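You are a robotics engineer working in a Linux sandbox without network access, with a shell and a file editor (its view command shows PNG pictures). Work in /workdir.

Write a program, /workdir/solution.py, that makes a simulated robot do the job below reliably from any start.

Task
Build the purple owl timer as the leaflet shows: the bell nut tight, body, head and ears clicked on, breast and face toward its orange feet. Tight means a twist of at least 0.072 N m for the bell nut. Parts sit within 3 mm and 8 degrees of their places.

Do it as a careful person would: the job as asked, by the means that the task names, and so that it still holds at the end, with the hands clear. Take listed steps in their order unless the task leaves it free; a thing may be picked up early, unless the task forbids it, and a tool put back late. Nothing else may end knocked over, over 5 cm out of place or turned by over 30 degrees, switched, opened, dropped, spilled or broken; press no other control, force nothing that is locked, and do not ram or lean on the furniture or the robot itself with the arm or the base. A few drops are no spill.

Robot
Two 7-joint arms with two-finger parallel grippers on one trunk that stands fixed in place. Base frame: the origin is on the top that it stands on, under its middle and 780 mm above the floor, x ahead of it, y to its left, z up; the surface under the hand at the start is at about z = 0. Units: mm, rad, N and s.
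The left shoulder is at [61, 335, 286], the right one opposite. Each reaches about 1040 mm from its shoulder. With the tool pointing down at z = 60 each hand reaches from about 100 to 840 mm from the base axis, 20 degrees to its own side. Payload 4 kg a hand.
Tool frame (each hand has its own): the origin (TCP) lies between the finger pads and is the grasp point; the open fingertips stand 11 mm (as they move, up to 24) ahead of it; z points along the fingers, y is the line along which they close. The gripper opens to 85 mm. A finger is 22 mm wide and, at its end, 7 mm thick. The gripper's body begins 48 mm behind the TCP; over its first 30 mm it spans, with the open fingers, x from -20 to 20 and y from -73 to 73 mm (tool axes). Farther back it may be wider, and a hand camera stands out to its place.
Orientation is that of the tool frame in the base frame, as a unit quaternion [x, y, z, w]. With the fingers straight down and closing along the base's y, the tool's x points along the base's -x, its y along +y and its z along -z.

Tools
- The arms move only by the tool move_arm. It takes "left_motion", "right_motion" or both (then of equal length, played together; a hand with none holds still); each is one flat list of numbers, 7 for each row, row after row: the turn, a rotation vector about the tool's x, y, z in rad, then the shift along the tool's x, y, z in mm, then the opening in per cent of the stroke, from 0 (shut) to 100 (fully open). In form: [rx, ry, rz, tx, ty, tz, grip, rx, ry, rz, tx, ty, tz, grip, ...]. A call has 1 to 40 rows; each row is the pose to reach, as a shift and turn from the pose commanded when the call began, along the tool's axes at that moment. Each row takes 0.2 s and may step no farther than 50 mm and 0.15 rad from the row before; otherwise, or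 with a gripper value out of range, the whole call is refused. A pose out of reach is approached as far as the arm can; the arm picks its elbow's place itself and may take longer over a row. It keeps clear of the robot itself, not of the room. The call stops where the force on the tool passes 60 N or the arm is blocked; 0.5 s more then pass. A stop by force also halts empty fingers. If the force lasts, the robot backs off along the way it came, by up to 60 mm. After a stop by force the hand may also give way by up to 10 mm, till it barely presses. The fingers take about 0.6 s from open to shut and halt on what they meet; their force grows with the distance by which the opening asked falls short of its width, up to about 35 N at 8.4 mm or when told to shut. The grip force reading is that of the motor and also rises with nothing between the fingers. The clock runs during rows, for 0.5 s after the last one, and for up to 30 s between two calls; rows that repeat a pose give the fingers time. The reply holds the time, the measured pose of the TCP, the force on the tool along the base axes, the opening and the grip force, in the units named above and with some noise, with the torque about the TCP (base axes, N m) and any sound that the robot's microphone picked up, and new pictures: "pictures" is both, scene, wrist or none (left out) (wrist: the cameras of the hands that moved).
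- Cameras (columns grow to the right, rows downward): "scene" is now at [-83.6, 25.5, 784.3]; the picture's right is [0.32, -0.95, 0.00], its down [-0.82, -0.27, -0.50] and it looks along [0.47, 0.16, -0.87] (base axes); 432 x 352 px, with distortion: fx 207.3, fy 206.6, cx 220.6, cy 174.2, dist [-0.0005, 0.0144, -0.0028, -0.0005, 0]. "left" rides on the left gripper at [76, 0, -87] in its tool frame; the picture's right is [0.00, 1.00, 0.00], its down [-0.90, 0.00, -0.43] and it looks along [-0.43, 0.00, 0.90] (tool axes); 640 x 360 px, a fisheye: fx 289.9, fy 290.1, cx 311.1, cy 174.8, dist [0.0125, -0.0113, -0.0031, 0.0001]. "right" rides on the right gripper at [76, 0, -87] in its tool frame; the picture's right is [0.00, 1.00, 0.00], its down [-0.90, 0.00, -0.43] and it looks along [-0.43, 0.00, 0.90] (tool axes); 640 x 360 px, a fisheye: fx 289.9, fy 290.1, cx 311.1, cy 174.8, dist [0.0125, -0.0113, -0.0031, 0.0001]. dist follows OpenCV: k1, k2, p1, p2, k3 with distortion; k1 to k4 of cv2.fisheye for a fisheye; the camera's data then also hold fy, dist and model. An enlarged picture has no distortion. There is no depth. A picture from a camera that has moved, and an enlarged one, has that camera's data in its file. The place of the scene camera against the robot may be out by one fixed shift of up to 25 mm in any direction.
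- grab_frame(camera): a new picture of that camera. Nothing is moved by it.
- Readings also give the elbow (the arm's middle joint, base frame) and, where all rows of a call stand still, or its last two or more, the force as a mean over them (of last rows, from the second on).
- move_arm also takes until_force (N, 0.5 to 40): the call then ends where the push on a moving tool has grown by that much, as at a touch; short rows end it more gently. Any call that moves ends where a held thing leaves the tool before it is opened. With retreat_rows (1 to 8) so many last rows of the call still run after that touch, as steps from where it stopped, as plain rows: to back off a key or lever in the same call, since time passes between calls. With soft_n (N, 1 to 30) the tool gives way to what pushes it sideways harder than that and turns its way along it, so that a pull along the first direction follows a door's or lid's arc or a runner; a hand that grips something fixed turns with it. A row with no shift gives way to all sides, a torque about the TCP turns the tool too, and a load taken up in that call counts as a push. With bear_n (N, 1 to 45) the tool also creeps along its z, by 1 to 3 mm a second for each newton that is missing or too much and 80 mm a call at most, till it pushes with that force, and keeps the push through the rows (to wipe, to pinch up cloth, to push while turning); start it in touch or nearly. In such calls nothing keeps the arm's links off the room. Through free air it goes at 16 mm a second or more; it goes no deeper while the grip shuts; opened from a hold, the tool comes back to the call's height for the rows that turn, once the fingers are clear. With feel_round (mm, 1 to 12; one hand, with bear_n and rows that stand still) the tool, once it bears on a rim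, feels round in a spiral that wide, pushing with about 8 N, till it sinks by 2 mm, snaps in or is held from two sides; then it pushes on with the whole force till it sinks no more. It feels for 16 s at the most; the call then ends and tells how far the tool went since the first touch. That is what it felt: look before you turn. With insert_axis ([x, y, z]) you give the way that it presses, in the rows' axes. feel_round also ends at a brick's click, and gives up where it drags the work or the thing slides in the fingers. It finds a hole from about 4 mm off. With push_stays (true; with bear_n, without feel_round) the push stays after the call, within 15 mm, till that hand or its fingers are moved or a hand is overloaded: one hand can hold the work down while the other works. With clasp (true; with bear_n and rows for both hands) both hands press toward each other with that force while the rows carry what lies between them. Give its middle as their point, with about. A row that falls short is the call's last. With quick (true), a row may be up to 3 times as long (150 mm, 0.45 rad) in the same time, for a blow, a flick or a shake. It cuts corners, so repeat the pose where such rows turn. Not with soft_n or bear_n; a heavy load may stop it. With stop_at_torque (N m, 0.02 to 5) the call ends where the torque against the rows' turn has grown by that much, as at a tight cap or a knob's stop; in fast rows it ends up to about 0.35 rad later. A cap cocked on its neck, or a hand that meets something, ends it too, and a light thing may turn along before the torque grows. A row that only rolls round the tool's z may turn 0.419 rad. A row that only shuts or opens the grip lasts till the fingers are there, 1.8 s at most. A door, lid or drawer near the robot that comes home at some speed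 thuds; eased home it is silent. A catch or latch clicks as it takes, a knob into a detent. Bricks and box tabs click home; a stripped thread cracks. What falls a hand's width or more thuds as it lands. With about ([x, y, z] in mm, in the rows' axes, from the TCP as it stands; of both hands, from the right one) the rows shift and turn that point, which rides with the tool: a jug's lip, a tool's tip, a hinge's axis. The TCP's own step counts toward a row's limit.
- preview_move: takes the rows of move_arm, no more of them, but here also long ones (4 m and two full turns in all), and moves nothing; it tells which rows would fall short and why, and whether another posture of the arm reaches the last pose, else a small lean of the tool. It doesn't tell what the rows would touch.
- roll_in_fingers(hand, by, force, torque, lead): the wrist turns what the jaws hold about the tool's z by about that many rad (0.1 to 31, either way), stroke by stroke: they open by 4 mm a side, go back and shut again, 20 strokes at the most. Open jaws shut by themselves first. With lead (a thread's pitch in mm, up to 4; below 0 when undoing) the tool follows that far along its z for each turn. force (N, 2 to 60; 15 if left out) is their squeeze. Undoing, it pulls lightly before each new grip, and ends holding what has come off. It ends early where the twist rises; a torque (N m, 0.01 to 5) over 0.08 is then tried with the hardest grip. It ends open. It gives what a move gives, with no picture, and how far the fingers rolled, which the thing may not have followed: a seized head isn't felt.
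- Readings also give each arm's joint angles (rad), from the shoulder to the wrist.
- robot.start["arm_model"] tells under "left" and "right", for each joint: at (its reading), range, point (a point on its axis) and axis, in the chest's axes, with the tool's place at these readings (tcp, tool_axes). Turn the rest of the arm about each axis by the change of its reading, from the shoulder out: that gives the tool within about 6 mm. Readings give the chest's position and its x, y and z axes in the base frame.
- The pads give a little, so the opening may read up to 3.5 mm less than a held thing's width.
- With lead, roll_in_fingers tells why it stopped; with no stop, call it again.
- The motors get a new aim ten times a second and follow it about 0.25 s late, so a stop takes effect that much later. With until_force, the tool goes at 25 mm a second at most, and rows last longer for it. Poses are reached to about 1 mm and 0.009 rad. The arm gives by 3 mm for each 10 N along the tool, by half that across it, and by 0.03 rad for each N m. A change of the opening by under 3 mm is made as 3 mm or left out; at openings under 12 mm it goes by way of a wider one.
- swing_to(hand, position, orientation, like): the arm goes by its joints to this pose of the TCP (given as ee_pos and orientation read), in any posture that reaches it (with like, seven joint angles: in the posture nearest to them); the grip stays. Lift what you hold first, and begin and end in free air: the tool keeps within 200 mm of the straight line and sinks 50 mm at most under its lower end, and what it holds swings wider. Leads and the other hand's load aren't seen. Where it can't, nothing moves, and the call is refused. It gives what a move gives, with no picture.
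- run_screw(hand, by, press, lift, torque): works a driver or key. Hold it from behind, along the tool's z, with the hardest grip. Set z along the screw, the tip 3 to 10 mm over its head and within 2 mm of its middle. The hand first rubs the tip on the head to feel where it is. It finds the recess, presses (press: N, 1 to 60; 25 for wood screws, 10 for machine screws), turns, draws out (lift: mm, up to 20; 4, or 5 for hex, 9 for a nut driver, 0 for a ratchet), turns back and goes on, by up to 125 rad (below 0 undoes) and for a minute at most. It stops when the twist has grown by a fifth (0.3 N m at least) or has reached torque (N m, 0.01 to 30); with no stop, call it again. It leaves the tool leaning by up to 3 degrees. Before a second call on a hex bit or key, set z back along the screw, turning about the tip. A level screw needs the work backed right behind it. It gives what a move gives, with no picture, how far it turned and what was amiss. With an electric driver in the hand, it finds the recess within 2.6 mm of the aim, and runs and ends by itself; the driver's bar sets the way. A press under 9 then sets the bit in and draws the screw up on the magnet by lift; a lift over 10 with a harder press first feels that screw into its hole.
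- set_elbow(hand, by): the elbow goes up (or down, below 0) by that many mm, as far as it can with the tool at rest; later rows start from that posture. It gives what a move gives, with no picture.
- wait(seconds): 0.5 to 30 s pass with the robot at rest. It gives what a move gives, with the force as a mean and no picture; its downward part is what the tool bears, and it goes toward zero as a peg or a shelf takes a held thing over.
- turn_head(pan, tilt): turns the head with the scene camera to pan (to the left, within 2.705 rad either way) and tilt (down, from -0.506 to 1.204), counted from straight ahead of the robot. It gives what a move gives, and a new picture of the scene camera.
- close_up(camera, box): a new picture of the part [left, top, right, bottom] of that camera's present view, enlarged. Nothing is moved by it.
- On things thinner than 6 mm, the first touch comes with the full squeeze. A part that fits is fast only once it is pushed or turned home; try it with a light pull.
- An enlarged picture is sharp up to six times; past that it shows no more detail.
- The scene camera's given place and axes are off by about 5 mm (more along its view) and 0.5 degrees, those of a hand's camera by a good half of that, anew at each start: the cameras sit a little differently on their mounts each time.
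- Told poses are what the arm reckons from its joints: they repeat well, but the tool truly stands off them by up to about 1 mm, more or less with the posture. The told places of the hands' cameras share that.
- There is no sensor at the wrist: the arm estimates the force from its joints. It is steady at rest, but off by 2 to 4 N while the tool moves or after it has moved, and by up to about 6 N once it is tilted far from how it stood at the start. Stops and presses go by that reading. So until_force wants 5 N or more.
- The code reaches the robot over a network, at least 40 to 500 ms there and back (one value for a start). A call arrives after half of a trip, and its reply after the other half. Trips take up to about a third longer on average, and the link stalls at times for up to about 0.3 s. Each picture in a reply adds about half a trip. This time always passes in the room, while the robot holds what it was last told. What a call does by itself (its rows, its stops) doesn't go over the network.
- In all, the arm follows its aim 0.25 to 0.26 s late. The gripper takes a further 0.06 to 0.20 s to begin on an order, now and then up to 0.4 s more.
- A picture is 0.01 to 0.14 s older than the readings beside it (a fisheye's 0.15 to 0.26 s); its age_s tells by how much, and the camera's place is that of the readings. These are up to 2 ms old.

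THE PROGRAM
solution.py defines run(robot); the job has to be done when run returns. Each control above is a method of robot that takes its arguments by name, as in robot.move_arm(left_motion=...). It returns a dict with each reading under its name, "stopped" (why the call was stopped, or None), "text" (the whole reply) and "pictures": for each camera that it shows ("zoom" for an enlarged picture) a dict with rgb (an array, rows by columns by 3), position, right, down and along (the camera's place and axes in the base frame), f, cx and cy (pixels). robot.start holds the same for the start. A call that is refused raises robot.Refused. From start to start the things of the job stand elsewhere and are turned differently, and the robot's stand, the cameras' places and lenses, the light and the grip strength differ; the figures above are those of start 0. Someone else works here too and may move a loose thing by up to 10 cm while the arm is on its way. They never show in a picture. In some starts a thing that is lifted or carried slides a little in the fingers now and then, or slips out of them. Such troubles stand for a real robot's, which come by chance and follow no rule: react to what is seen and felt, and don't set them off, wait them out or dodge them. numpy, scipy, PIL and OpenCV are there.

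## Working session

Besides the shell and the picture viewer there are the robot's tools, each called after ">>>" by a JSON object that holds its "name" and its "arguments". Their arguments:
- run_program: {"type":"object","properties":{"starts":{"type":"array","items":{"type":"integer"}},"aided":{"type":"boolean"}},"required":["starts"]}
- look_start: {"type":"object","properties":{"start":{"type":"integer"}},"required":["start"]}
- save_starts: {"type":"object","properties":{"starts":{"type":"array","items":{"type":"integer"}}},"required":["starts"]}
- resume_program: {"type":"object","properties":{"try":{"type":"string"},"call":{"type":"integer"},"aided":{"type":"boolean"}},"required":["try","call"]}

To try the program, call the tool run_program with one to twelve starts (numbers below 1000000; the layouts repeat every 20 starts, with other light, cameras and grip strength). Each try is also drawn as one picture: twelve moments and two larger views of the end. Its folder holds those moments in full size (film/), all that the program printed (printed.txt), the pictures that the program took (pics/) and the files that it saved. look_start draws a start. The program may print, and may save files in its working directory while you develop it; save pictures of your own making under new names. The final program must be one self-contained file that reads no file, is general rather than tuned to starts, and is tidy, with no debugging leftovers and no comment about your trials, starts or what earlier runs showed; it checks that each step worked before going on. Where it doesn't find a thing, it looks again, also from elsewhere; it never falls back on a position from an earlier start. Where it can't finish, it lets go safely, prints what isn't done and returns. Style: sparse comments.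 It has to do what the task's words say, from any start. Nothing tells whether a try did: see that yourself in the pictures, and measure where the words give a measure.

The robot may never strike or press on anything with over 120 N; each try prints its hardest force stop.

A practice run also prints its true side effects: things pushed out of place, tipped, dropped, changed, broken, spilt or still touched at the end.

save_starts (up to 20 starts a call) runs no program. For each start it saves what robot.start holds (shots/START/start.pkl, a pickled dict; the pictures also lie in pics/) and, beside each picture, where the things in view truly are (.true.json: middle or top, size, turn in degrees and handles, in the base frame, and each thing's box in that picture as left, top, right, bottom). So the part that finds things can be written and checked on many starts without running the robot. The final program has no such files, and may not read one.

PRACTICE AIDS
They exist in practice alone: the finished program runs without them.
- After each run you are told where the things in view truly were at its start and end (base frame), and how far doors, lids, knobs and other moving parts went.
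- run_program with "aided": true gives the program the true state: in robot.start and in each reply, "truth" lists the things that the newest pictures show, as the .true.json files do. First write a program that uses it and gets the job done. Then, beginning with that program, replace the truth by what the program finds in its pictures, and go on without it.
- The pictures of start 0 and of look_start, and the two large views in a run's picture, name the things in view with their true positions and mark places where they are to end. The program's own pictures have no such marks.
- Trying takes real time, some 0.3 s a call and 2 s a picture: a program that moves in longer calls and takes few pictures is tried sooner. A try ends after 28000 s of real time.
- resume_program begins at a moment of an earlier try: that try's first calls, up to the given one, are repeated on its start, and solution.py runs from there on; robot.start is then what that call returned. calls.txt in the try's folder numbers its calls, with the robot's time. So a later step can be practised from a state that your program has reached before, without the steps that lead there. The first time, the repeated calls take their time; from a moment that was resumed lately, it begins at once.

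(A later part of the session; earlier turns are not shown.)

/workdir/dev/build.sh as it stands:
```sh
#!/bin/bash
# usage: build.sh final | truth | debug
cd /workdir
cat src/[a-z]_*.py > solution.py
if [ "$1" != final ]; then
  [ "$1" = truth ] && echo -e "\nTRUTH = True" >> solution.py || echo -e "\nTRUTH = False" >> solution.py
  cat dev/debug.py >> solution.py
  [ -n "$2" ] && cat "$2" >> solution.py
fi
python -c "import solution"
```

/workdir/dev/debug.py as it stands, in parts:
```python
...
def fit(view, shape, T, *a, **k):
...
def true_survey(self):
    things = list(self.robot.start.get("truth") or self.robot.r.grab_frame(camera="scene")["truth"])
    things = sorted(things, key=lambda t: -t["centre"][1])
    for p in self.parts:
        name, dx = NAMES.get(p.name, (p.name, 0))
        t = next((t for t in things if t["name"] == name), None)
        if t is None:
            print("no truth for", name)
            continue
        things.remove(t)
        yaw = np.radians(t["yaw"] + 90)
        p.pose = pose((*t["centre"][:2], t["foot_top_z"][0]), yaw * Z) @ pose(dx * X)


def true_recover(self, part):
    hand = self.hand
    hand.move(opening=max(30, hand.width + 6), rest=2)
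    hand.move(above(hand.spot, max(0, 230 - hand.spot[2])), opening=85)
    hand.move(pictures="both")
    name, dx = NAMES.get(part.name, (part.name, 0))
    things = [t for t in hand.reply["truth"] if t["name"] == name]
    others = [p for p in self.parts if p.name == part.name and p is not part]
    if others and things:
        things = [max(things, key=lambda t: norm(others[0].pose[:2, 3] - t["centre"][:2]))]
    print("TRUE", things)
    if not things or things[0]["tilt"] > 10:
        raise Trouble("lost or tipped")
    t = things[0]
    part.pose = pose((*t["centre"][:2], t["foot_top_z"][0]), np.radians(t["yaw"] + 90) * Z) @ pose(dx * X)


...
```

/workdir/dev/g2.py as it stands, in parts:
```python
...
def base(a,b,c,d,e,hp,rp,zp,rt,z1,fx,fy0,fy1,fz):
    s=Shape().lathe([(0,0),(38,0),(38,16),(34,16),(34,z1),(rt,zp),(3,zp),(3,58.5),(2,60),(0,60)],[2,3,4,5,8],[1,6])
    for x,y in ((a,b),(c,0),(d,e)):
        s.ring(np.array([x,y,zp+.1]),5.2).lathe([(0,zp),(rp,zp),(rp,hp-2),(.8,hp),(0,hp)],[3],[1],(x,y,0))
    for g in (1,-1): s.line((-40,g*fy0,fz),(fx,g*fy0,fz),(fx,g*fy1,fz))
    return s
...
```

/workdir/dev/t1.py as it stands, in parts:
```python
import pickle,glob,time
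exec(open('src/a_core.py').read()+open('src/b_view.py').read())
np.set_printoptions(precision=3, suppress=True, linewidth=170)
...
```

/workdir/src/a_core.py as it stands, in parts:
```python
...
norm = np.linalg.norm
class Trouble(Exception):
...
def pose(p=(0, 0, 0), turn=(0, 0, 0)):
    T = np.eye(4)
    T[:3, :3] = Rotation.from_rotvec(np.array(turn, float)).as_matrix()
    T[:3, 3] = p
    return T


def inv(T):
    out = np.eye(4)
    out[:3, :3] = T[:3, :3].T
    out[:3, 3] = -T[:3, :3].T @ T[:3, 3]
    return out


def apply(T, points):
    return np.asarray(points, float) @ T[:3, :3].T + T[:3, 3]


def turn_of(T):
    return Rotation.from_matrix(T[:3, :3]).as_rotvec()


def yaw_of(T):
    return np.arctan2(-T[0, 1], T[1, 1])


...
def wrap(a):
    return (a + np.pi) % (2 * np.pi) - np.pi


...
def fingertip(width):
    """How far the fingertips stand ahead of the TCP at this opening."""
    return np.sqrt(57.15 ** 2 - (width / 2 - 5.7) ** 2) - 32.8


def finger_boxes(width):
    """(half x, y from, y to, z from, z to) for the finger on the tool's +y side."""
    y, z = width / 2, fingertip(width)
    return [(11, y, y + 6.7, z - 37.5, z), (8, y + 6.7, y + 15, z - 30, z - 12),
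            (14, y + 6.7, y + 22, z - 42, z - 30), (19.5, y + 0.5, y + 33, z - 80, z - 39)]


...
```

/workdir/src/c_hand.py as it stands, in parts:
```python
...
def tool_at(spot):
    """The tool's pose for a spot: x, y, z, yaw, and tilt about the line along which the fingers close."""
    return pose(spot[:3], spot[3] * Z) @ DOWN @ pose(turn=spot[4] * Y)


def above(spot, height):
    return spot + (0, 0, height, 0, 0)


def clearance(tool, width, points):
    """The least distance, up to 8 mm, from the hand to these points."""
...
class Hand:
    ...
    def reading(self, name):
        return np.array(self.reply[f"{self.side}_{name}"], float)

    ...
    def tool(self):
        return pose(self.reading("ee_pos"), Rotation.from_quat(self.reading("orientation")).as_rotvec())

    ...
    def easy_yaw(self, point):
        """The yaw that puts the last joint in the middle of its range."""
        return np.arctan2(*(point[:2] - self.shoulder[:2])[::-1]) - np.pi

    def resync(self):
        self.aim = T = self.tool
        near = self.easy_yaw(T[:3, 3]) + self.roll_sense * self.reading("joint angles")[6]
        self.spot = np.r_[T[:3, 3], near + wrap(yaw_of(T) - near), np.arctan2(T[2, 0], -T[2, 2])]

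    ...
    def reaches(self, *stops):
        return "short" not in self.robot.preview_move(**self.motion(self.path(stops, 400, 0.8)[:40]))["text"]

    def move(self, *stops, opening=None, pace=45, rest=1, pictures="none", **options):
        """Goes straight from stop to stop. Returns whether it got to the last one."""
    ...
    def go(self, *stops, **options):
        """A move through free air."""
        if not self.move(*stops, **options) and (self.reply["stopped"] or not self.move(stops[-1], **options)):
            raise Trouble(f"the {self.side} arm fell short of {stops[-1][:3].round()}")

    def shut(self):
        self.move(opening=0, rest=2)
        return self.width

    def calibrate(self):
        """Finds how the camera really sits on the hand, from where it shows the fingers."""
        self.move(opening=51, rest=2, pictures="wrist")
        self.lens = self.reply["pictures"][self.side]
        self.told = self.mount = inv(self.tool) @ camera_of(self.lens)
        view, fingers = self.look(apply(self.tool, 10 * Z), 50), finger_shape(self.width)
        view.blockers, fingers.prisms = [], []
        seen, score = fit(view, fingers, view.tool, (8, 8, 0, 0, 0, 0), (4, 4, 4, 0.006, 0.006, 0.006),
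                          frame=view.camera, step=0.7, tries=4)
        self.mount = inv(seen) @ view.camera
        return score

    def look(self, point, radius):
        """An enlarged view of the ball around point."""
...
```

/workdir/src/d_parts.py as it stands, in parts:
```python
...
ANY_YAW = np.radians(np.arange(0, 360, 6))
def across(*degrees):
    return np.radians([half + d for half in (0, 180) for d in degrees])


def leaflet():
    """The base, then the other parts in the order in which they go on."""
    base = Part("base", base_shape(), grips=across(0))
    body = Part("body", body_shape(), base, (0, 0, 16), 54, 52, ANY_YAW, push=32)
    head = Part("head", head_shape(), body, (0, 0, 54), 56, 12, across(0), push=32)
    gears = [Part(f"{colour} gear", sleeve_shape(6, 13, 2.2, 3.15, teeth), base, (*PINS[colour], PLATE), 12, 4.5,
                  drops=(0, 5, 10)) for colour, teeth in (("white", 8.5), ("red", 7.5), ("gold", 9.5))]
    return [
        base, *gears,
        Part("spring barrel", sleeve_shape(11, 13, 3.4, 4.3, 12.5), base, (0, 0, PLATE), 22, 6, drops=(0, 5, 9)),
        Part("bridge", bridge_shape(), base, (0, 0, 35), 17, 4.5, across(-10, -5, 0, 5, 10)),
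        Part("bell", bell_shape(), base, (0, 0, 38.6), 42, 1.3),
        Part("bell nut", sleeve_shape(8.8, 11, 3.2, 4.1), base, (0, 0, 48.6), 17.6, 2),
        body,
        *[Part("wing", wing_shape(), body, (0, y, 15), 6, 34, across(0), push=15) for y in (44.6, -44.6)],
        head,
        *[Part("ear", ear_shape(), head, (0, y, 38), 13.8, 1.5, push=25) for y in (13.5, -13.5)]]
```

>>> {"name": "resume_program", "arguments": {"try": "011_start3", "call": 106, "aided": true}}

```text
start 3: the program ran to its end; ended at 569 s after 135 calls; force stops 0; side effects: none; picture: runs/012_start3/film.png
truly, at the start (base frame, mm): gold gear middle [245.0, 222.0, 43.0], turned -90.0 degrees; white gear middle [245.0, 277.0, 43.0], turned -90.0 degrees; red gear middle [245.0, 332.0, 43.0], turned -90.0 degrees; spring barrel middle [255.0, 12.0, 43.0], turned -90.0 degrees; gear bridge middle [265.0, -74.0, 42.0], turned -90.0 degrees; timer bell middle [325.0, 247.0, 41.0], turned -90.0 degrees; owl wing middle [435.0, -93.0, 59.0], turned -90.0 degrees; owl wing middle [435.0, -33.0, 59.0], turned -90.0 degrees; bell nut middle [325.0, 327.0, 42.0], turned -90.0 degrees; owl body middle [425.0, 297.0, 66.0], turned -90.0 degrees; owl head middle [426.0, 176.0, 58.0], turned -90.0 degrees; ear tuft middle [355.0, -43.0, 46.0], turned -90.0 degrees; ear tuft middle [355.0, -95.0, 46.0], turned -90.0 degrees; salt spout flap middle [521.0, -221.0, 137.0], turned to -0.0 degrees (shut 0.0, open 55.0); timer base middle [389.0, 62.0, 66.0], turned -90.0 degrees; measuring jug middle [346.0, -234.0, 53.0], turned -65.0 degrees
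truly, at the end (base frame, mm): gold gear middle [408.0, 44.0, 64.0], turned -94.0 degrees; white gear middle [417.0, 60.0, 64.0], turned -90.0 degrees; red gear middle [413.0, 76.0, 64.0], turned -149.0 degrees; spring barrel middle [394.0, 62.0, 64.0], turned -93.0 degrees; gear bridge middle [405.0, 60.0, 77.0], turned -93.0 degrees; timer bell middle [394.0, 61.0, 81.0], turned -96.0 degrees; owl wing middle [435.0, -93.0, 59.0], turned -90.0 degrees; owl wing middle [435.0, -33.0, 59.0], turned -90.0 degrees; bell nut middle [394.0, 61.0, 91.0], turned -136.0 degrees; owl body middle [425.0, 297.0, 66.0], turned -90.0 degrees; owl head middle [426.0, 176.0, 58.0], turned -90.0 degrees; ear tuft middle [355.0, -43.0, 46.0], turned -90.0 degrees; ear tuft middle [355.0, -95.0, 46.0], turned -90.0 degrees; timer base middle [388.0, 61.0, 66.0], turned -92.0 degrees; maple block middle [345.0, 122.0, 23.0], turned -90.0 degrees; owl leaflet middle [610.0, 102.0, 133.0], turned -89.0 degrees
truly, parts that move: salt spout flap turns from 0 (shut) to 55 (open) degrees: -0 at the start, -0 to -0 on the way, -0 at the end
8 112.4] tq -0.1 [-0.08, -0.09, -0.09, -0.09, -0.09, -0.1] -0.09 j7 0.312 w 18.0 {'bell nut': (-103.0, 91.0), 'timer base': (-90.0, 66.0)} {}
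turn 0 402.3 [395.   61.5 112.4] tq -0.08 [-0.15, -0.14, -0.14, -0.14, -0.14, -0.14] -0.142 j7 0.377 w 18.0 {'bell nut': (-107.0, 91.0), 'timer base': (-92.0, 66.0)} {}
turn 1 411.3 [395.   61.5 112.4] tq -0.09 [-0.11, -0.13, -0.13, -0.14, -0.13, -0.13] -0.128 j7 0.445 w 18.0 {'bell nut': (-112.0, 91.0), 'timer base': (-92.0, 66.0)} {}
turn 2 420.6 [395.   61.6 112.4] tq -0.17 [-0.26, -0.26, -0.27, -0.28, -0.26, -0.27] -0.267 j7 0.511 w 18.0 {'bell nut': (-116.0, 91.0), 'timer base': (-92.0, 66.0)} {}
turn 3 429.6 [395.   61.6 112.4] tq 0.0 [-0.06, -0.07, -0.07, -0.06, -0.08, -0.09] -0.072 j7 0.578 w 18.0 {'bell nut': (-120.0, 91.0), 'timer base': (-92.0, 66.0)} {}
turn 4 438.9 [395.1  61.8 112.3] tq 0.02 [-0.01, -0.03, -0.04, -0.02, -0.05, -0.03] -0.03 j7 0.646 w 18.0 {'bell nut': (-120.0, 91.0), 'timer base': (-92.0, 66.0)} {}
turn 5 447.7 [395.   61.5 112.4] tq -0.09 [-0.11, -0.12, -0.13, -0.13, -0.14, -0.13] -0.127 j7 0.707 w 18.0 {'bell nut': (-120.0, 91.0), 'timer base': (-92.0, 66.0)} {}
turn 6 456.8 [395.   61.7 112.4] tq -0.1 [-0.12, -0.14, -0.15, -0.16, -0.16, -0.15] -0.147 j7 0.777 w 17.6 {'bell nut': (-121.0, 91.0), 'timer base': (-92.0, 66.0)} {}
turn 7 465.9 [395.2  62.1 112.4] tq -0.07 [-0.15, -0.16, -0.17, -0.18, -0.16, -0.18] -0.167 j7 0.843 w 17.6 {'bell nut': (-122.0, 91.0), 'timer base': (-92.0, 66.0)} {}
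turn 8 475.0 [395.2  62.  112.3] tq 0.07 [-0.02, -0.04, -0.05, -0.06, -0.06, -0.05] -0.047 j7 0.911 w 17.6 {'bell nut': (-124.0, 91.0), 'timer base': (-92.0, 66.0)} {}
open 484.8 [395.1  62.  112.3] tq -0.04 [-0.02, -0.03, -0.02, -0.03, -0.04, -0.03] -0.028 j7 0.922 w 28.4 {'bell nut': (-124.0, 91.0), 'timer base': (-92.0, 66.0)} {}
roll 0.2 505.1 [394.3  61.2 112.4] tq -0.17 [-0.16, -0.16, -0.16, -0.16, -0.14, -0.16] -0.157 j7 0.972 w 26.4 {'bell nut': (-127.0, 91.0), 'timer base': (-90.0, 66.0)} {'stopped': 'the twist at the wrist rose to the torque asked for', 'fingers rolled': 0.017, 'strokes': 2}
roll 0.35 533.6 [394.5  61.7 112.7] tq -0.1 [-0.08, -0.1, -0.1, -0.12, -0.1, -0.1] -0.1 j7 1.703 w 26.8 {'bell nut': (-134.0, 91.0), 'timer base': (-92.0, 66.0)} {'fingers rolled': 3.002, 'strokes': 3}
roll 0.8 560.5 [394.5  61.  113. ] tq 0.03 [0.03, 0.04, 0.03, 0.03, 0.04, 0.04] 0.035 j7 2.443 w 27.6 {'bell nut': (-136.0, 91.0), 'timer base': (-92.0, 66.0)} {'fingers rolled': 3.002, 'strokes': 2}
```

```bash
cd /workdir; cat runs/012_start3/printed.txt | cut -c1-330
```

```text
start 362.8 [395.2  61.7 112.6] tq -0.13 [-0.13, -0.13, -0.13, -0.12, -0.12, -0.13] -0.127 j7 1.398 w 26.4 {'bell nut': (-103.0, 91.0), 'timer base': (-90.0, 66.0)} {'stopped': 'the twist at the wrist rose to the torque asked for', 'fingers rolled': 5.184, 'strokes': 4}
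back 374.1 [394.6  61.4 112.3] tq -0.14 [-0.14, -0.13, -0.13, -0.12, -0.13, -0.13] -0.13 j7 0.148 w 26.4 {'bell nut': (-103.0, 91.0), 'timer base': (-90.0, 66.0)} {}
free 383.5 [395.   61.6 112.5] tq -0.05 [-0.06, -0.06, -0.07, -0.08, -0.05, -0.07] -0.065 j7 0.311 w 26.4 {'bell nut': (-103.0, 91.0), 'timer base': (-90.0, 66.0)} {}
shut 393.4 [395.3  61.8 112.4] tq -0.1 [-0.08, -0.09, -0.09, -0.09, -0.09, -0.1] -0.09 j7 0.312 w 18.0 {'bell nut': (-103.0, 91.0), 'timer base': (-90.0, 66.0)} {}
turn 0 402.3 [395.   61.5 112.4] tq -0.08 [-0.15, -0.14, -0.14, -0.14, -0.14, -0.14] -0.142 j7 0.377 w 18.0 {'bell nut': (-107.0, 91.0), 'timer base': (-92.0, 66.0)} {}
turn 1 411.3 [395.   61.5 112.4] tq -0.09 [-0.11, -0.13, -0.13, -0.14, -0.13, -0.13] -0.128 j7 0.445 w 18.0 {'bell nut': (-112.0, 91.0), 'timer base': (-92.0, 66.0)} {}
turn 2 420.6 [395.   61.6 112.4] tq -0.17 [-0.26, -0.26, -0.27, -0.28, -0.26, -0.27] -0.267 j7 0.511 w 18.0 {'bell nut': (-116.0, 91.0), 'timer base': (-92.0, 66.0)} {}
turn 3 429.6 [395.   61.6 112.4] tq 0.0 [-0.06, -0.07, -0.07, -0.06, -0.08, -0.09] -0.072 j7 0.578 w 18.0 {'bell nut': (-120.0, 91.0), 'timer base': (-92.0, 66.0)} {}
turn 4 438.9 [395.1  61.8 112.3] tq 0.02 [-0.01, -0.03, -0.04, -0.02, -0.05, -0.03] -0.03 j7 0.646 w 18.0 {'bell nut': (-120.0, 91.0), 'timer base': (-92.0, 66.0)} {}
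turn 5 447.7 [395.   61.5 112.4] tq -0.09 [-0.11, -0.12, -0.13, -0.13, -0.14, -0.13] -0.127 j7 0.707 w 18.0 {'bell nut': (-120.0, 91.0), 'timer base': (-92.0, 66.0)} {}
turn 6 456.8 [395.   61.7 112.4] tq -0.1 [-0.12, -0.14, -0.15, -0.16, -0.16, -0.15] -0.147 j7 0.777 w 17.6 {'bell nut': (-121.0, 91.0), 'timer base': (-92.0, 66.0)} {}
turn 7 465.9 [395.2  62.1 112.4] tq -0.07 [-0.15, -0.16, -0.17, -0.18, -0.16, -0.18] -0.167 j7 0.843 w 17.6 {'bell nut': (-122.0, 91.0), 'timer base': (-92.0, 66.0)} {}
turn 8 475.0 [395.2  62.  112.3] tq 0.07 [-0.02, -0.04, -0.05, -0.06, -0.06, -0.05] -0.047 j7 0.911 w 17.6 {'bell nut': (-124.0, 91.0), 'timer base': (-92.0, 66.0)} {}
open 484.8 [395.1  62.  112.3] tq -0.04 [-0.02, -0.03, -0.02, -0.03, -0.04, -0.03] -0.028 j7 0.922 w 28.4 {'bell nut': (-124.0, 91.0), 'timer base': (-92.0, 66.0)} {}
roll 0.2 505.1 [394.3  61.2 112.4] tq -0.17 [-0.16, -0.16, -0.16, -0.16, -0.14, -0.16] -0.157 j7 0.972 w 26.4 {'bell nut': (-127.0, 91.0), 'timer base': (-90.0, 66.0)} {'stopped': 'the twist at the wrist rose to the torque asked for', 'fingers rolled': 0.017, 'strokes': 2}
roll 0.35 533.6 [394.5  61.7 112.7] tq -0.1 [-0.08, -0.1, -0.1, -0.12, -0.1, -0.1] -0.1 j7 1.703 w 26.8 {'bell nut': (-134.0, 91.0), 'timer base': (-92.0, 66.0)} {'fingers rolled': 3.002, 'strokes': 3}
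roll 0.8 560.5 [394.5  61.  113. ] tq 0.03 [0.03, 0.04, 0.03, 0.03, 0.04, 0.04] 0.035 j7 2.443 w 27.6 {'bell nut': (-136.0, 91.0), 'timer base': (-92.0, 66.0)} {'fingers rolled': 3.002, 'strokes': 2}
```

```bash
cd /workdir && python - <<'E'
s=open('src/a_core.py').read()
s=s.replace("(8, y + 6.7, y + 15, z - 30, z - 12)","(11, y + 6.7, y + 15, z - 30, z - 12)")
open('src/a_core.py','w').write(s)
s=open('src/c_hand.py').read()
s=s.replace('self.move(opening=51, rest=2, pictures="wrist")','self.move(opening=85, rest=2, pictures="wrist")').replace("self.look(apply(self.tool, 10 * Z), 50)","self.look(apply(self.tool, 5 * Z), 55)")
s=s.replace('''    def shut(self):''','''    def lower(self, spot, force=8, pace=2.5):
        """Goes down to spot till something firm is in the way. Returns the height that is left."""
        for _ in range(4):
            height = self.spot[2]
            if self.move(spot, pace=pace, until_force=force) or self.spot[2] > height - 1 or self.spot[2] < spot[2] + 3:
                break
        return self.reading("ee_pos")[2] - spot[2]

    def shut(self):''')
open('src/c_hand.py','w').write(s)
s=open('src/d_parts.py').read()
s=s.replace("(0, 0, 38.6)","(0, 0, 39.6)").replace("(0, 0, 48.6)","(0, 0, 49.6)").replace("(0, y, 15), 6, 34, across(0), push=15)","(0, y, 16), 6, 34, across(0))").replace("drops=(0, 5, 10)","drops=(5, 10, 13)").replace("drops=(0, 5, 9)","drops=(9, 12)")
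open('src/d_parts.py','w').write(s)
E
cat > src/f_job.py <<'E'


# ---------------------------------------------------------------- the job

TILTS = np.radians([0, 6, 12, 18, 24])
PARKS = {"left": (300, 640, 330), "right": (330, -300, 350)}


class Job:
    def __init__(self, robot):
        self.robot = robot
        self.hands = [Hand(robot, side) for side in ("left", "right")]
        self.parts = leaflet()
        self.base, self.hand = self.parts[0], None

    @property
    def board(self):
        return self.base.pose[2, 3]

    def obstacles(self, but=None):
        return np.concatenate([apply(p.pose, p.shape.cloud) for p in self.parts if p is not but and p.pose is not None])

    def free_place(self, but=None):
        """A bare place on the board, in front of the base."""
        points = self.obstacles(but)[::5, :2]
        places = apply(self.base.pose, [(x, y, 0) for x in range(-130, -50, 10) for y in range(-60, 130, 10)])
        room = [min(norm(points - p[:2], axis=1).min(), 60) - 0.05 * norm(p - self.base.pose[:3, 3]) for p in places]
        return places[np.argmax(room)]

    def use(self, hand):
        """Parks the other arm and makes this one the working hand."""
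        if hand is self.hand:
            return
        for other in self.hands:
            if other is not hand:
                park = np.r_[PARKS[other.side], other.easy_yaw(np.array(PARKS[other.side])), 0]
                other.go(above(other.spot, max(0, 260 - other.spot[2])), park, rest=0)
        self.hand = hand
        if hand.mount is None:
            place = self.free_place()
            self.travel(np.r_[place + (0, 0, 95), -np.pi, 0] + (50, 0, 0, 0, 0), opening=85)
            print("calibration", hand.calibrate())

    def route(self, start, end, held=None):
        """The stops of a way that passes over everything between two spots."""
        points = self.obstacles(held)
        way = np.linspace(start, end, 2 + int(norm(end[:2] - start[:2]) / 40))
        tilt = max(abs(start[4]), abs(end[4]))
        under = 36 + 12 * tilt + (held.hold if held else 0)
        wide = max(held.radius + 12, held.width / 2 + 32) if held else 75
        needs = []
        for a, b in itertools.pairwise(way[:, :2]):
            along = np.clip((points[:, :2] - a) @ (b - a) / (norm(b - a) ** 2 + 1e-9), 0, 1)
            aside = norm(points[:, :2] - a - along[:, None] * (b - a), axis=1)
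            needs.append(max(points[aside < wide, 2].max(initial=self.board + (4 if held else 60)) + under,
                             points[aside < 130, 2].max(initial=0) - 50 + 110 * tilt))
        needs = np.maximum([max(start[2], needs[0]), *needs], [*needs, max(end[2], needs[-1])])
        way[:, 2] = np.minimum(np.maximum.accumulate(needs), np.maximum.accumulate(needs[::-1])[::-1])
        return [way[0], *way, way[-1], end]

    def travel(self, end, held=None, **options):
        self.hand.go(*self.route(self.hand.spot, end, held), **options)

    def view(self, part, margin=10):
        return self.hand.look(apply(part.pose, part.height / 2 * Z), np.hypot(part.radius, part.height / 2) + margin)

    def among(self, view, part):
        """The view, with the other parts near part as things that may hide it."""
        view.blockers[1:] = [(p.shape, p.pose) for p in self.parts
                             if p is not part and p.pose is not None and norm(p.pose[:2, 3] - part.pose[:2, 3]) < 110]
        return view

    def measure(self, part, view, shift):
        """Takes part's pose from the view, if it is there. What is fitted to it goes along."""
        turn = 0.12 * (part.grips is not None)
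        seen, score = fit(self.among(view, part), part.shape, part.pose, (shift, shift, 0, 0, 0, turn),
                          (9, 9, 0, 0, 0, 3 * turn), step=1 if part.radius > 27 else 0.5)
        print(part.name, "seen", seen[:3, 3].round(1), round(np.degrees(yaw_of(seen)), 1), round(score, 2))
        if score > 0.33:
            change = seen @ inv(part.pose)
            for p in [p for p in self.parts if p.fitted] if part.fitted else [part]:
                p.pose = change @ p.pose
        return score > 0.33

    def options(self, part, T, tilt, opening, drops):
        """For each yaw at which part can be held at T: the cost, the yaw and the height at which to let go."""
        points = self.obstacles(part)
        points = points[(norm(points[:, :2] - T[:2, 3], axis=1) < 125) & (points[:, 2] > T[2, 3] + part.hold - 8)]
        out = []
        for yaw in yaw_of(T) + (ANY_YAW if part.grips is None else part.grips):
            gaps = [clearance(tool_at(above(part.spot(T, yaw, tilt), drop)), opening, points) for drop in drops]
            cost, drop = min((8 / (gap + 0.01) + 0.2 * (drop - drops[0]), drop) for gap, drop in zip(gaps, drops))
            out.append((cost, yaw, drop))
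        return out

    def plan(self, part, target, tilts=TILTS, drops=(0,)):
        """Chooses the hand; returns its spots for taking part and for letting it go at target, or None."""
        plans = []
        for tilt in tilts:
            if plans and min(p[0] for p in plans) < 12 * tilt + 2:
                break
            ends = ((part.pose, self.options(part, part.pose, tilt, part.width + 12, (0,))),
                    (target, self.options(part, target, tilt, part.width + 5, drops)))
            for hand in self.hands:
                picks, puts = [], []
                for found, (T, options) in zip((picks, puts), ends):
                    easy = hand.easy_yaw(T[:3, 3])
                    for cost, yaw, drop in options:
                        spot = above(part.spot(T, easy + wrap(yaw - easy), tilt), drop)
                        strain = max(hand.strain(spot), hand.strain(above(spot, 60)))
                        found.append((cost + 4 * strain if strain < 1 else np.inf, spot, drop))
                pairs = zip(picks, puts) if part.grips is not None else itertools.product(picks, puts)
                for (a, pick, _), (b, put, drop) in pairs:
                    if a + b < 16:
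                        turn = abs(put[3] - pick[3])
                        extra = 0.2 * abs(pick[3] - hand.spot[3]) + 0.3 * turn + (turn > 0.06) + (hand is not self.hand)
                        plans.append((a + b + 12 * tilt + extra, hand, pick, put, drop))
        plans.sort(key=lambda p: p[0])
        for _ in range(10):
            if not plans:
                break
            cost, hand, pick, put, drop = plans[0]
            self.use(hand)
            if hand.reaches(*self.route(hand.spot, pick), *self.route(pick, put, part)):
                print(part.name, "plan", round(cost, 1), hand.side, pick.round(2), put.round(2), drop)
                return pick, put, drop
            plans = [p for p in plans if p[1] is not hand or abs(p[2][3:] - pick[3:]) @ (1, 3) > 0.3]
        return None

    def pick(self, part, spot):
        """Takes part and returns its pose in the tool's frame."""
        hand, before = self.hand, part.pose
        self.travel(above(spot, part.height - part.hold + 22), opening=part.width + 14)
        if not self.measure(part, self.view(part), 6):
            raise Trouble(f"the {part.name} is not where it was")
        spot = part.spot(part.pose, spot[3] + wrap(yaw_of(part.pose) - yaw_of(before)), spot[4])
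        hand.go(above(spot, part.height - part.hold + 8), rest=0)
        if hand.lower(spot, 9, 5) > 2.5:
            raise Trouble(f"the hand met something on its way down to the {part.name}")
        if not -4 < hand.shut() - part.width < 2:
            raise Trouble(f"the fingers missed the {part.name}")
        grasp = inv(hand.tool) @ part.pose
        grasp[1, 3] = 0
        self.in_hand(part, grasp)
        return grasp

    def in_hand(self, part, grasp):
        part.pose = self.hand.tool @ grasp
        view = self.view(part, 6)
        pinch = view.tool @ pose((fingertip(part.width) - 4) * Z)
        turn = 0.1 * (part.grips is not None and part.width > 10)
        same = fit(view, part.shape, view.tool @ grasp, (0, 0, 0, 0, 0, 0), (0.4, 0.4, 0.4, 0, 0, turn / 5), frame=pinch)[1]
        seen, score = fit(view, part.shape, view.tool @ grasp, (4, 0, 4, 0, 0.15, 0), (3, 0.4, 3, 0, 0.1, turn),
                          frame=pinch, step=1 if part.radius > 27 else 0.6)
        change = inv(pinch) @ seen @ inv(view.tool @ grasp) @ pinch
        print(part.name, "in hand", change[:3, 3].round(2), np.degrees(turn_of(change)).round(1), round(score, 2), "same", round(same, 2), "SLID?" * int(score > same + 0.1))
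        return inv(view.tool) @ seen

    def let_go(self, part):
        self.hand.move(opening=max(part.width + 5, 13), rest=2)
        self.hand.move(above(self.hand.spot, part.height - part.hold + 4), pace=8, rest=0)

    def set_down(self, part, spot):
        self.travel(above(spot, 14), part)
        self.hand.lower(above(spot, -2), 6)
        self.let_go(part)

    def fit_part(self, part):
        plan = self.plan(part, part.place, TILTS[:1] if "nut" in part.name else TILTS, part.drops)
        if plan is None:
            stand = pose(self.free_place(part))
            plan = self.plan(part, stand)
            if plan is None:
                raise Trouble(f"no arm reaches the {part.name}")
            self.pick(part, plan[0])
            self.set_down(part, plan[1])
            part.pose = stand
            return
        pick, put, drop = plan
        hand, parent = self.hand, part.parent
        grasp = self.pick(part, pick)
        points = self.obstacles(part)
        under = points[norm(points[:, :2] - part.place[:2, 3], axis=1) < part.radius + 3]
        entry = under[:, 2].max() - part.place[2, 3]
        ahead = (30 + part.radius / 3 - 100 * put[4]) * np.array([np.cos(put[3]), np.sin(put[3]), 0, 0, 0])
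        self.travel(above(put, entry - drop + 20) + ahead, part)
        part.pose = hand.tool @ grasp
        self.measure(parent, self.view(parent), 3)
        spot = np.r_[0, 0, 0, put[3:]]
        if part.grips is not None:
            spot[3] += wrap(yaw_of(part.place @ inv(grasp)) - spot[3])
        spot[:3] = part.place[:3, 3] - apply(tool_at(spot), grasp[:3, 3])
        self.travel(above(spot, entry + 6), part)
        self.in_hand(part, grasp)
        left = hand.lower(above(spot, drop - 2))
        print(part.name, "down to", (hand.tool[:3, 3] - spot[:3]).round(2), hand.reading("ft_force"))
        if part.push:
            hand.move(above(spot, -12), pace=1.5, until_force=part.push)
            print(part.name, "pushed to", (hand.tool[:3, 3] - spot[:3]).round(2), hand.reading("ft_force"))
            hand.move(above(hand.spot, 5))
        if "nut" in part.name:
            self.screw(part, spot)
        self.let_go(part)
        part.pose = part.place
        self.travel(above(spot, entry + 25), opening=70)
        view = self.view(parent, 15)
        self.measure(parent, view, 3)
        part.pose = part.place
        seen, score = fit(self.among(view, part), part.shape, part.pose, (1, 1, 12, 0, 0, 0),
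                          (0.7, 0.7, 9, 0.01, 0.01, 0.05 * (part.grips is not None)))
        print(part.name, "sits", (inv(part.place) @ seen)[:3, 3].round(2), np.degrees(turn_of(inv(part.place) @ seen)).round(1), round(score, 2))
        part.fitted = True

    def screw(self, part, spot):
        hand = self.hand
        for by, torque in [(16, 0.1)] * 6 + [(0.6, 0.14)]:
            if torque == 0.1 and hand.reply["stopped"] and "twist" in hand.reply["stopped"]:
                continue
            if hand.width > part.width + 3:
                hand.opening = hand.width
                hand.go(np.r_[spot[:2], spot[2] + 2.5, hand.spot[3:]], pace=3)
            hand.reply = self.robot.roll_in_fingers(hand=hand.side, by=by, lead=1.0, torque=torque, force=25)
            hand.resync()

    def build(self):
        self.survey()
        for part in self.parts:
            for _ in range(6):
                if part.fitted:
                    break
                try:
                    self.fit_part(part)
                except Trouble as trouble:
                    print("trouble:", trouble)
                    self.recover(part)
            else:
                raise Trouble("gave up")


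def run(robot):
    Job(robot).build()
E
python - <<'E'
s=open('/workdir/dev/debug.py').read()
s=s.replace('''        if t is None:
            print("no truth for", name)
            continue
''','''        if t is None:
            p.pose = pose(np.array([345, 62, 36]) + next((*(np.array(t["centre"][:2]) - (195, 222)), 0) for t in things if t["name"] == "gold gear"))
            continue
''')
s=s.replace('''    if not things or things[0]["tilt"] > 10:
        raise Trouble("lost or tipped")
''','''    if not things or things[0]["tilt"] > 10 or things[0]["foot_top_z"][0] > 38:
        print("LOST OR TIPPED: skipping")
        if things:
            cv2.imwrite(f"tipped_{part.name}.jpg", hand.look(np.array(things[0]["centre"]), 50).rgb[:, :, ::-1])
        if part.name in ("body", "head"):
            raise Trouble("lost or tipped")
        self.parts = [p for p in self.parts if p is not part]
        part.fitted = True
        return
''')
s=s.replace('''    things = [t for t in hand.reply["truth"] if t["name"] == name]
''','''    things = [t for t in hand.reply["truth"] if t["name"] == name]
    if not things:
        hand.move(np.r_[hand.spot[:2], 300, hand.spot[3], 0.3], pictures="both")
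        things = [t for t in hand.reply["truth"] if t["name"] == name]
''')
open('/workdir/dev/debug.py','w').write(s)
E
dev/build.sh truth
```

```text
(no output)
```

>>> {"name": "run_program", "arguments": {"starts": [1,2,4,5,6,7,8,9,10,11,14,19], "aided": true}}

```text
start 1: the program ran to its end; ended at 646 s after 238 calls; force stops 0; side effects: none; picture: runs/013_start1/film.png
truly, at the start (base frame, mm): gold gear middle [195.0, 322.0, 43.0], turned -90.0 degrees; white gear middle [195.0, 377.0, 43.0], turned -90.0 degrees; red gear middle [195.0, 432.0, 43.0], turned -90.0 degrees; spring barrel middle [205.0, 112.0, 43.0], turned -90.0 degrees; gear bridge middle [216.0, 27.0, 42.0], turned -90.0 degrees; timer bell middle [275.0, 347.0, 41.0], turned -90.0 degrees; owl wing middle [385.0, 7.0, 59.0], turned -90.0 degrees; owl wing middle [385.0, 67.0, 59.0], turned -90.0 degrees; bell nut middle [275.0, 427.0, 42.0], turned -90.0 degrees; owl body middle [375.0, 397.0, 66.0], turned -90.0 degrees; owl head middle [376.0, 276.0, 58.0], turned -90.0 degrees; ear tuft middle [305.0, 57.0, 46.0], turned -90.0 degrees; ear tuft middle [305.0, 5.0, 46.0], turned -90.0 degrees; salt spout flap middle [471.0, -121.0, 137.0], turned to -0.0 degrees (shut 0.0, open 55.0); timer base middle [339.0, 162.0, 66.0], turned -90.0 degrees; salt canister middle [486.0, -118.0, 68.0], turned -43.0 degrees
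truly, at the end (base frame, mm): gold gear middle [358.0, 146.0, 64.0], turned -84.0 degrees; white gear middle [367.0, 163.0, 64.0], turned -41.0 degrees; red gear middle [362.0, 178.0, 64.0], turned -89.0 degrees; gear bridge middle [354.0, 162.0, 77.0], turned -90.0 degrees; timer bell middle [344.0, 162.0, 81.0], turned -126.0 degrees; owl wing middle [343.0, 118.0, 91.0], turned -91.0 degrees; owl wing middle [344.0, 207.0, 91.0], turned -91.0 degrees; bell nut middle [343.0, 163.0, 91.0], turned -113.0 degrees; owl body middle [343.0, 163.0, 82.0], turned -91.0 degrees; owl head middle [339.0, 163.0, 128.0], turned -91.0 degrees; ear tuft middle [344.0, 176.0, 154.0], turned -91.0 degrees; ear tuft middle [359.0, 98.0, 42.0], turned -26.0 degrees; timer base middle [337.0, 163.0, 66.0], turned -90.0 degrees; maple block middle [295.0, 222.0, 23.0], turned -90.0 degrees; owl leaflet middle [556.0, 192.0, 133.0], turned -92.0 degrees; pepper mill head middle [508.0, -390.0, 160.0], turned to 0.0 degrees (shut 0.0, open 360.0)
truly, parts that move: salt spout flap turns from 0 (shut) to 55 (open) degrees: -0 at the start, -0 to -0 on the way, -0 at the end; pepper mill head turns from 0 (shut) to 360 (open) degrees: 0 at the start, 0 to 0 on the way, 0 at the end
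 as the tool got", 'heard': 'snap'}
ear pushed to [1.38 1.13 0.43] [-0.3 -0.2  3.4]
    215 move_arm t=603.2 l [345.2, 174.7, 171.8] F [1.2, -0.7, -4.1] w 14.0 
    216 move_arm t=604.8 l [345.1, 174.8, 173.0] F [0.9, -0.1, -0.9] w 18.9 
    217 move_arm t=606.4 l [345.1, 174.5, 195.7] F [0.7, -1.9, -1.9] w 18.9 
    218 move_arm t=608.6 l [343.7, 174.3, 200.2] F [1.0, -0.9, -1.0] w 70.3 
head seen [346.2 158.6 105.4] 7.8 0.22
ear sits [-0.58 -1.34  2.99] [-0.1 -0.   0. ] 0.29
ear plan 7.1 left [305.     5.    61.84  -3.67   0.  ] [345.86 144.6  167.02  -3.7    0.  ] 0
    221 move_arm t=614.7 l [304.4, 4.8, 104.3] F [2.1, -2.5, -1.5] w 28.3 
ear seen [305.2   4.3  36. ] -0.0 0.62
    223 move_arm t=616.8 l [304.6, 4.1, 88.0] F [0.5, -1.3, 1.1] w 28.3 
    224 move_arm t=619.2 l [305.3, 4.0, 61.8] F [2.1, -1.8, 0.7] w 28.0 
    225 move_arm t=621.2 l [305.5, 4.1, 61.8] F [0.7, -2.4, 1.1] w 14.0 
ear in hand [-1.58  0.27  2.04] [ 0.   0.6 -0. ] 0.48 same 0.47 
    227 move_arm t=625.5 l [319.5, 161.8, 193.5] F [1.1, -2.0, 0.4] w 14.0 
head seen [343.6 157.6 105.4] 0.8 0.15
    229 move_arm t=628.9 l [346.6, 144.1, 179.2] F [0.1, -1.5, 1.0] w 14.0 
ear in hand [-0.6   0.24  0.43] [-0.  -0.8  0. ] 0.51 same 0.49 
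    231 move_arm t=631.6 l [346.5, 143.9, 175.9] F [0.6, -2.0, 1.3] w 14.0 {'stopped': "stopped in row 4 (left hand): the force on the tool changed by as much as was asked; the commanded pose now lies on the row's line, as far along as the tool got"}
    232 move_arm t=633.2 l [346.9, 143.6, 175.8] F [0.3, -1.6, 1.0] w 14.0 {'stopped': "stopped in row 3 (left hand): the force on the tool changed by as much as was asked; the commanded pose now lies on the row's line, as far along as the tool got"}
ear down to [ 0.81 -0.85  8.53] [ 0.3 -1.6  1. ]
    233 move_arm t=637.2 l [348.6, 142.1, 168.4] F [1.3, -1.8, 0.6] w 13.3 {'stopped': "stopped in row 15 (left hand): the force on the tool changed by as much as was asked; the commanded pose now lies on the row's line, as far along as the tool got"}
ear pushed to [ 2.51 -2.35  1.13] [ 1.3 -1.8  0.6]
    234 move_arm t=638.6 l [348.6, 142.0, 172.7] F [1.2, -1.2, -1.6] w 13.3 
    235 move_arm t=640.4 l [348.8, 142.0, 173.5] F [1.0, -1.4, -1.0] w 18.5 {'heard': 'thud'}
    236 move_arm t=642.0 l [349.3, 141.7, 196.2] F [-0.3, 0.0, -1.0] w 18.5 
    237 move_arm t=644.7 l [346.4, 144.7, 197.2] F [1.1, -0.3, -0.2] w 70.0 
head seen [346.9 163.3 105.4] -0.9 0.15
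ear sits [-0.73 -1.3  -4.1 ] [ 0.1 -0.1 -0. ] 0.18

start 2: the program ran to its end; ended at 422 s after 245 calls; force stops 0; side effects: none; picture: runs/013_start2/film.png
truly, at the start (base frame, mm): gold gear middle [195.0, 222.0, 43.0], turned -90.0 degrees; white gear middle [195.0, 277.0, 43.0], turned -90.0 degrees; red gear middle [195.0, 332.0, 43.0], turned -90.0 degrees; spring barrel middle [205.0, 12.0, 43.0], turned -90.0 degrees; gear bridge middle [216.0, -73.0, 42.0], turned -90.0 degrees; timer bell middle [275.0, 247.0, 41.0], turned -90.0 degrees; owl wing middle [385.0, -93.0, 59.0], turned -90.0 degrees; owl wing middle [385.0, -33.0, 59.0], turned -90.0 degrees; bell nut middle [275.0, 327.0, 42.0], turned -90.0 degrees; owl body middle [375.0, 297.0, 66.0], turned -90.0 degrees; owl head middle [376.0, 176.0, 58.0], turned -90.0 degrees; ear tuft middle [305.0, -43.0, 46.0], turned -90.0 degrees; ear tuft middle [305.0, -95.0, 46.0], turned -90.0 degrees; salt spout flap middle [471.0, -220.0, 137.0], turned to -0.0 degrees (shut 0.0, open 55.0); owl leaflet middle [568.0, 147.0, 133.0], turned -85.0 degrees; salt canister middle [486.0, -218.0, 68.0], turned -43.0 degrees
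truly, at the end (base frame, mm): gold gear middle [355.0, 55.0, 65.0], turned 78.0 degrees; white gear middle [368.0, 63.0, 65.0], turned -73.0 degrees; red gear middle [387.0, 130.0, 43.0], turned 93.0 degrees; spring barrel middle [344.0, 62.0, 77.0], turned -96.0 degrees; gear bridge middle [354.0, 58.0, 90.0], turned -107.0 degrees; timer bell middle [344.0, 55.0, 93.0], turned -31.0 degrees; owl wing middle [343.0, 18.0, 91.0], turned -91.0 degrees; owl wing middle [345.0, 106.0, 91.0], turned -91.0 degrees; bell nut middle [343.0, 53.0, 103.0], turned 135.0 degrees; owl body middle [344.0, 62.0, 82.0], turned -91.0 degrees; owl head middle [338.0, 63.0, 131.0], turned -81.0 degrees; ear tuft middle [339.0, 80.0, 156.0], turned -85.0 degrees; ear tuft middle [438.0, -84.0, 6.0], turned -47.0 degrees; timer base middle [338.0, 62.0, 66.0], turned -90.0 degrees; maple block middle [295.0, 122.0, 23.0], turned -90.0 degrees; owl leaflet middle [568.0, 147.0, 133.0], turned -85.0 degrees
truly, parts that move: salt spout flap turns from 0 (shut) to 55 (open) degrees: -0 at the start, -0 to -0 on the way, -0 at the end
s far along as the tool got", 'heard': 'snap'}
ear pushed to [0.93 0.99 1.82] [0.7 1.1 0.3]
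    222 move_arm t=389.6 l [338.3, 73.4, 176.4] F [0.5, -0.2, -2.2] w 13.6 
    223 move_arm t=390.9 l [338.3, 73.4, 176.3] F [0.4, 0.0, -1.9] w 18.9 
    224 move_arm t=392.1 l [338.8, 73.3, 199.5] F [-1.2, -0.7, -2.9] w 18.9 
    225 move_arm t=394.5 l [337.9, 72.6, 200.4] F [0.6, -0.4, -2.7] w 70.1 
head seen [340.9  61.6 106. ] 4.2 0.29
ear sits [-0.2  -0.89  9.12] [ 0.2 -0.1  0. ] 0.09
ear plan 6.1 left [305.   -95.    61.84  -3.87   0.  ] [341.34  45.47 169.81  -3.88   0.  ] 0
    228 move_arm t=399.0 l [303.8, -94.9, 101.3] F [-0.8, -1.8, -0.7] w 27.9 
ear seen [305.1 -95.1  36. ] -0.0 0.6
    230 move_arm t=400.1 l [305.2, -95.4, 89.0] F [2.0, 0.2, 0.0] w 27.9 
    231 move_arm t=402.1 l [305.2, -95.0, 62.4] F [1.6, -1.4, 0.2] w 27.9 
    232 move_arm t=403.7 l [305.2, -95.1, 62.5] F [1.5, -1.4, 0.2] w 13.9 
ear in hand [-1.41  0.09  1.36] [-0.   0.8  0. ] 0.53 same 0.49 
    234 move_arm t=406.9 l [317.6, 67.1, 196.5] F [-0.5, -0.4, -0.3] w 13.9 
head seen [341.8  62.3 106. ] 7.4 0.21
    236 move_arm t=409.4 l [341.9, 45.2, 182.8] F [0.5, -1.0, -0.7] w 13.9 
ear in hand [-0.6   0.05  0.28] [-0.   0.2 -0. ] 0.55 same 0.55 
    238 move_arm t=411.3 l [342.5, 44.7, 180.6] F [0.2, -1.4, 0.2] w 13.9 {'stopped': "stopped in row 5 (left hand): the force on the tool changed by as much as was asked; the commanded pose now lies on the row's line, as far along as the tool got"}
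    239 move_arm t=412.8 l [342.7, 43.9, 180.2] F [0.7, -1.4, 1.0] w 13.9 {'stopped': "stopped in row 4 (left hand): the force on the tool changed by as much as was asked; the commanded pose now lies on the row's line, as far along as the tool got"}
ear down to [ 1.37 -1.58  9.72] [ 0.7 -1.4  1. ]
    240 move_arm t=416.1 l [344.0, 40.0, 177.1] F [-0.7, -0.6, 0.9] w 13.9 {'stopped': "stopped in row 13 (left hand): the force on the tool changed by as much as was asked; the commanded pose now lies on the row's line, as far along as the tool got"}
ear pushed to [ 2.67 -5.48  6.62] [-0.7 -0.6  0.9]
    241 move_arm t=417.1 l [343.7, 40.7, 181.9] F [0.3, 0.5, -2.2] w 13.9 
    242 move_arm t=418.5 l [343.7, 40.6, 182.0] F [0.3, 0.4, -2.2] w 18.9 {'heard': 'thud'}
    243 move_arm t=419.7 l [343.6, 41.0, 204.5] F [0.5, -0.3, -2.3] w 18.9 
    244 move_arm t=422.1 l [341.4, 46.0, 201.5] F [1.3, 0.1, -2.1] w 70.4 
head seen [340.9  62.  106. ] -0.0 0.23
ear sits [1.29 1.05 6.03] [-0.1  0.2  0. ] 0.13

start 4: the program ran to its end; ended at 192 s after 136 calls; force stops 0; side effects: none; picture: runs/013_start4/film.png
truly, at the start (base frame, mm): gold gear middle [245.0, 222.0, 43.0], turned -90.0 degrees; white gear middle [245.0, 277.0, 43.0], turned -90.0 degrees; red gear middle [245.0, 332.0, 43.0], turned -90.0 degrees; spring barrel middle [255.0, 12.0, 43.0], turned -90.0 degrees; gear bridge middle [266.0, -73.0, 42.0], turned -90.0 degrees; timer bell middle [325.0, 247.0, 41.0], turned -90.0 degrees; owl wing middle [435.0, -93.0, 59.0], turned -90.0 degrees; owl wing middle [435.0, -33.0, 59.0], turned -90.0 degrees; bell nut middle [325.0, 327.0, 42.0], turned -90.0 degrees; owl body middle [425.0, 297.0, 66.0], turned -90.0 degrees; owl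 head middle [426.0, 176.0, 58.0], turned -90.0 degrees; ear tuft middle [355.0, -43.0, 46.0], turned -90.0 degrees; ear tuft middle [355.0, -95.0, 46.0], turned -90.0 degrees; salt spout flap middle [521.0, -220.0, 137.0], turned to -0.0 degrees (shut 0.0, open 55.0); maple block middle [345.0, 122.0, 23.0], turned -90.0 degrees; measuring jug middle [346.0, -234.0, 53.0], turned -65.0 degrees
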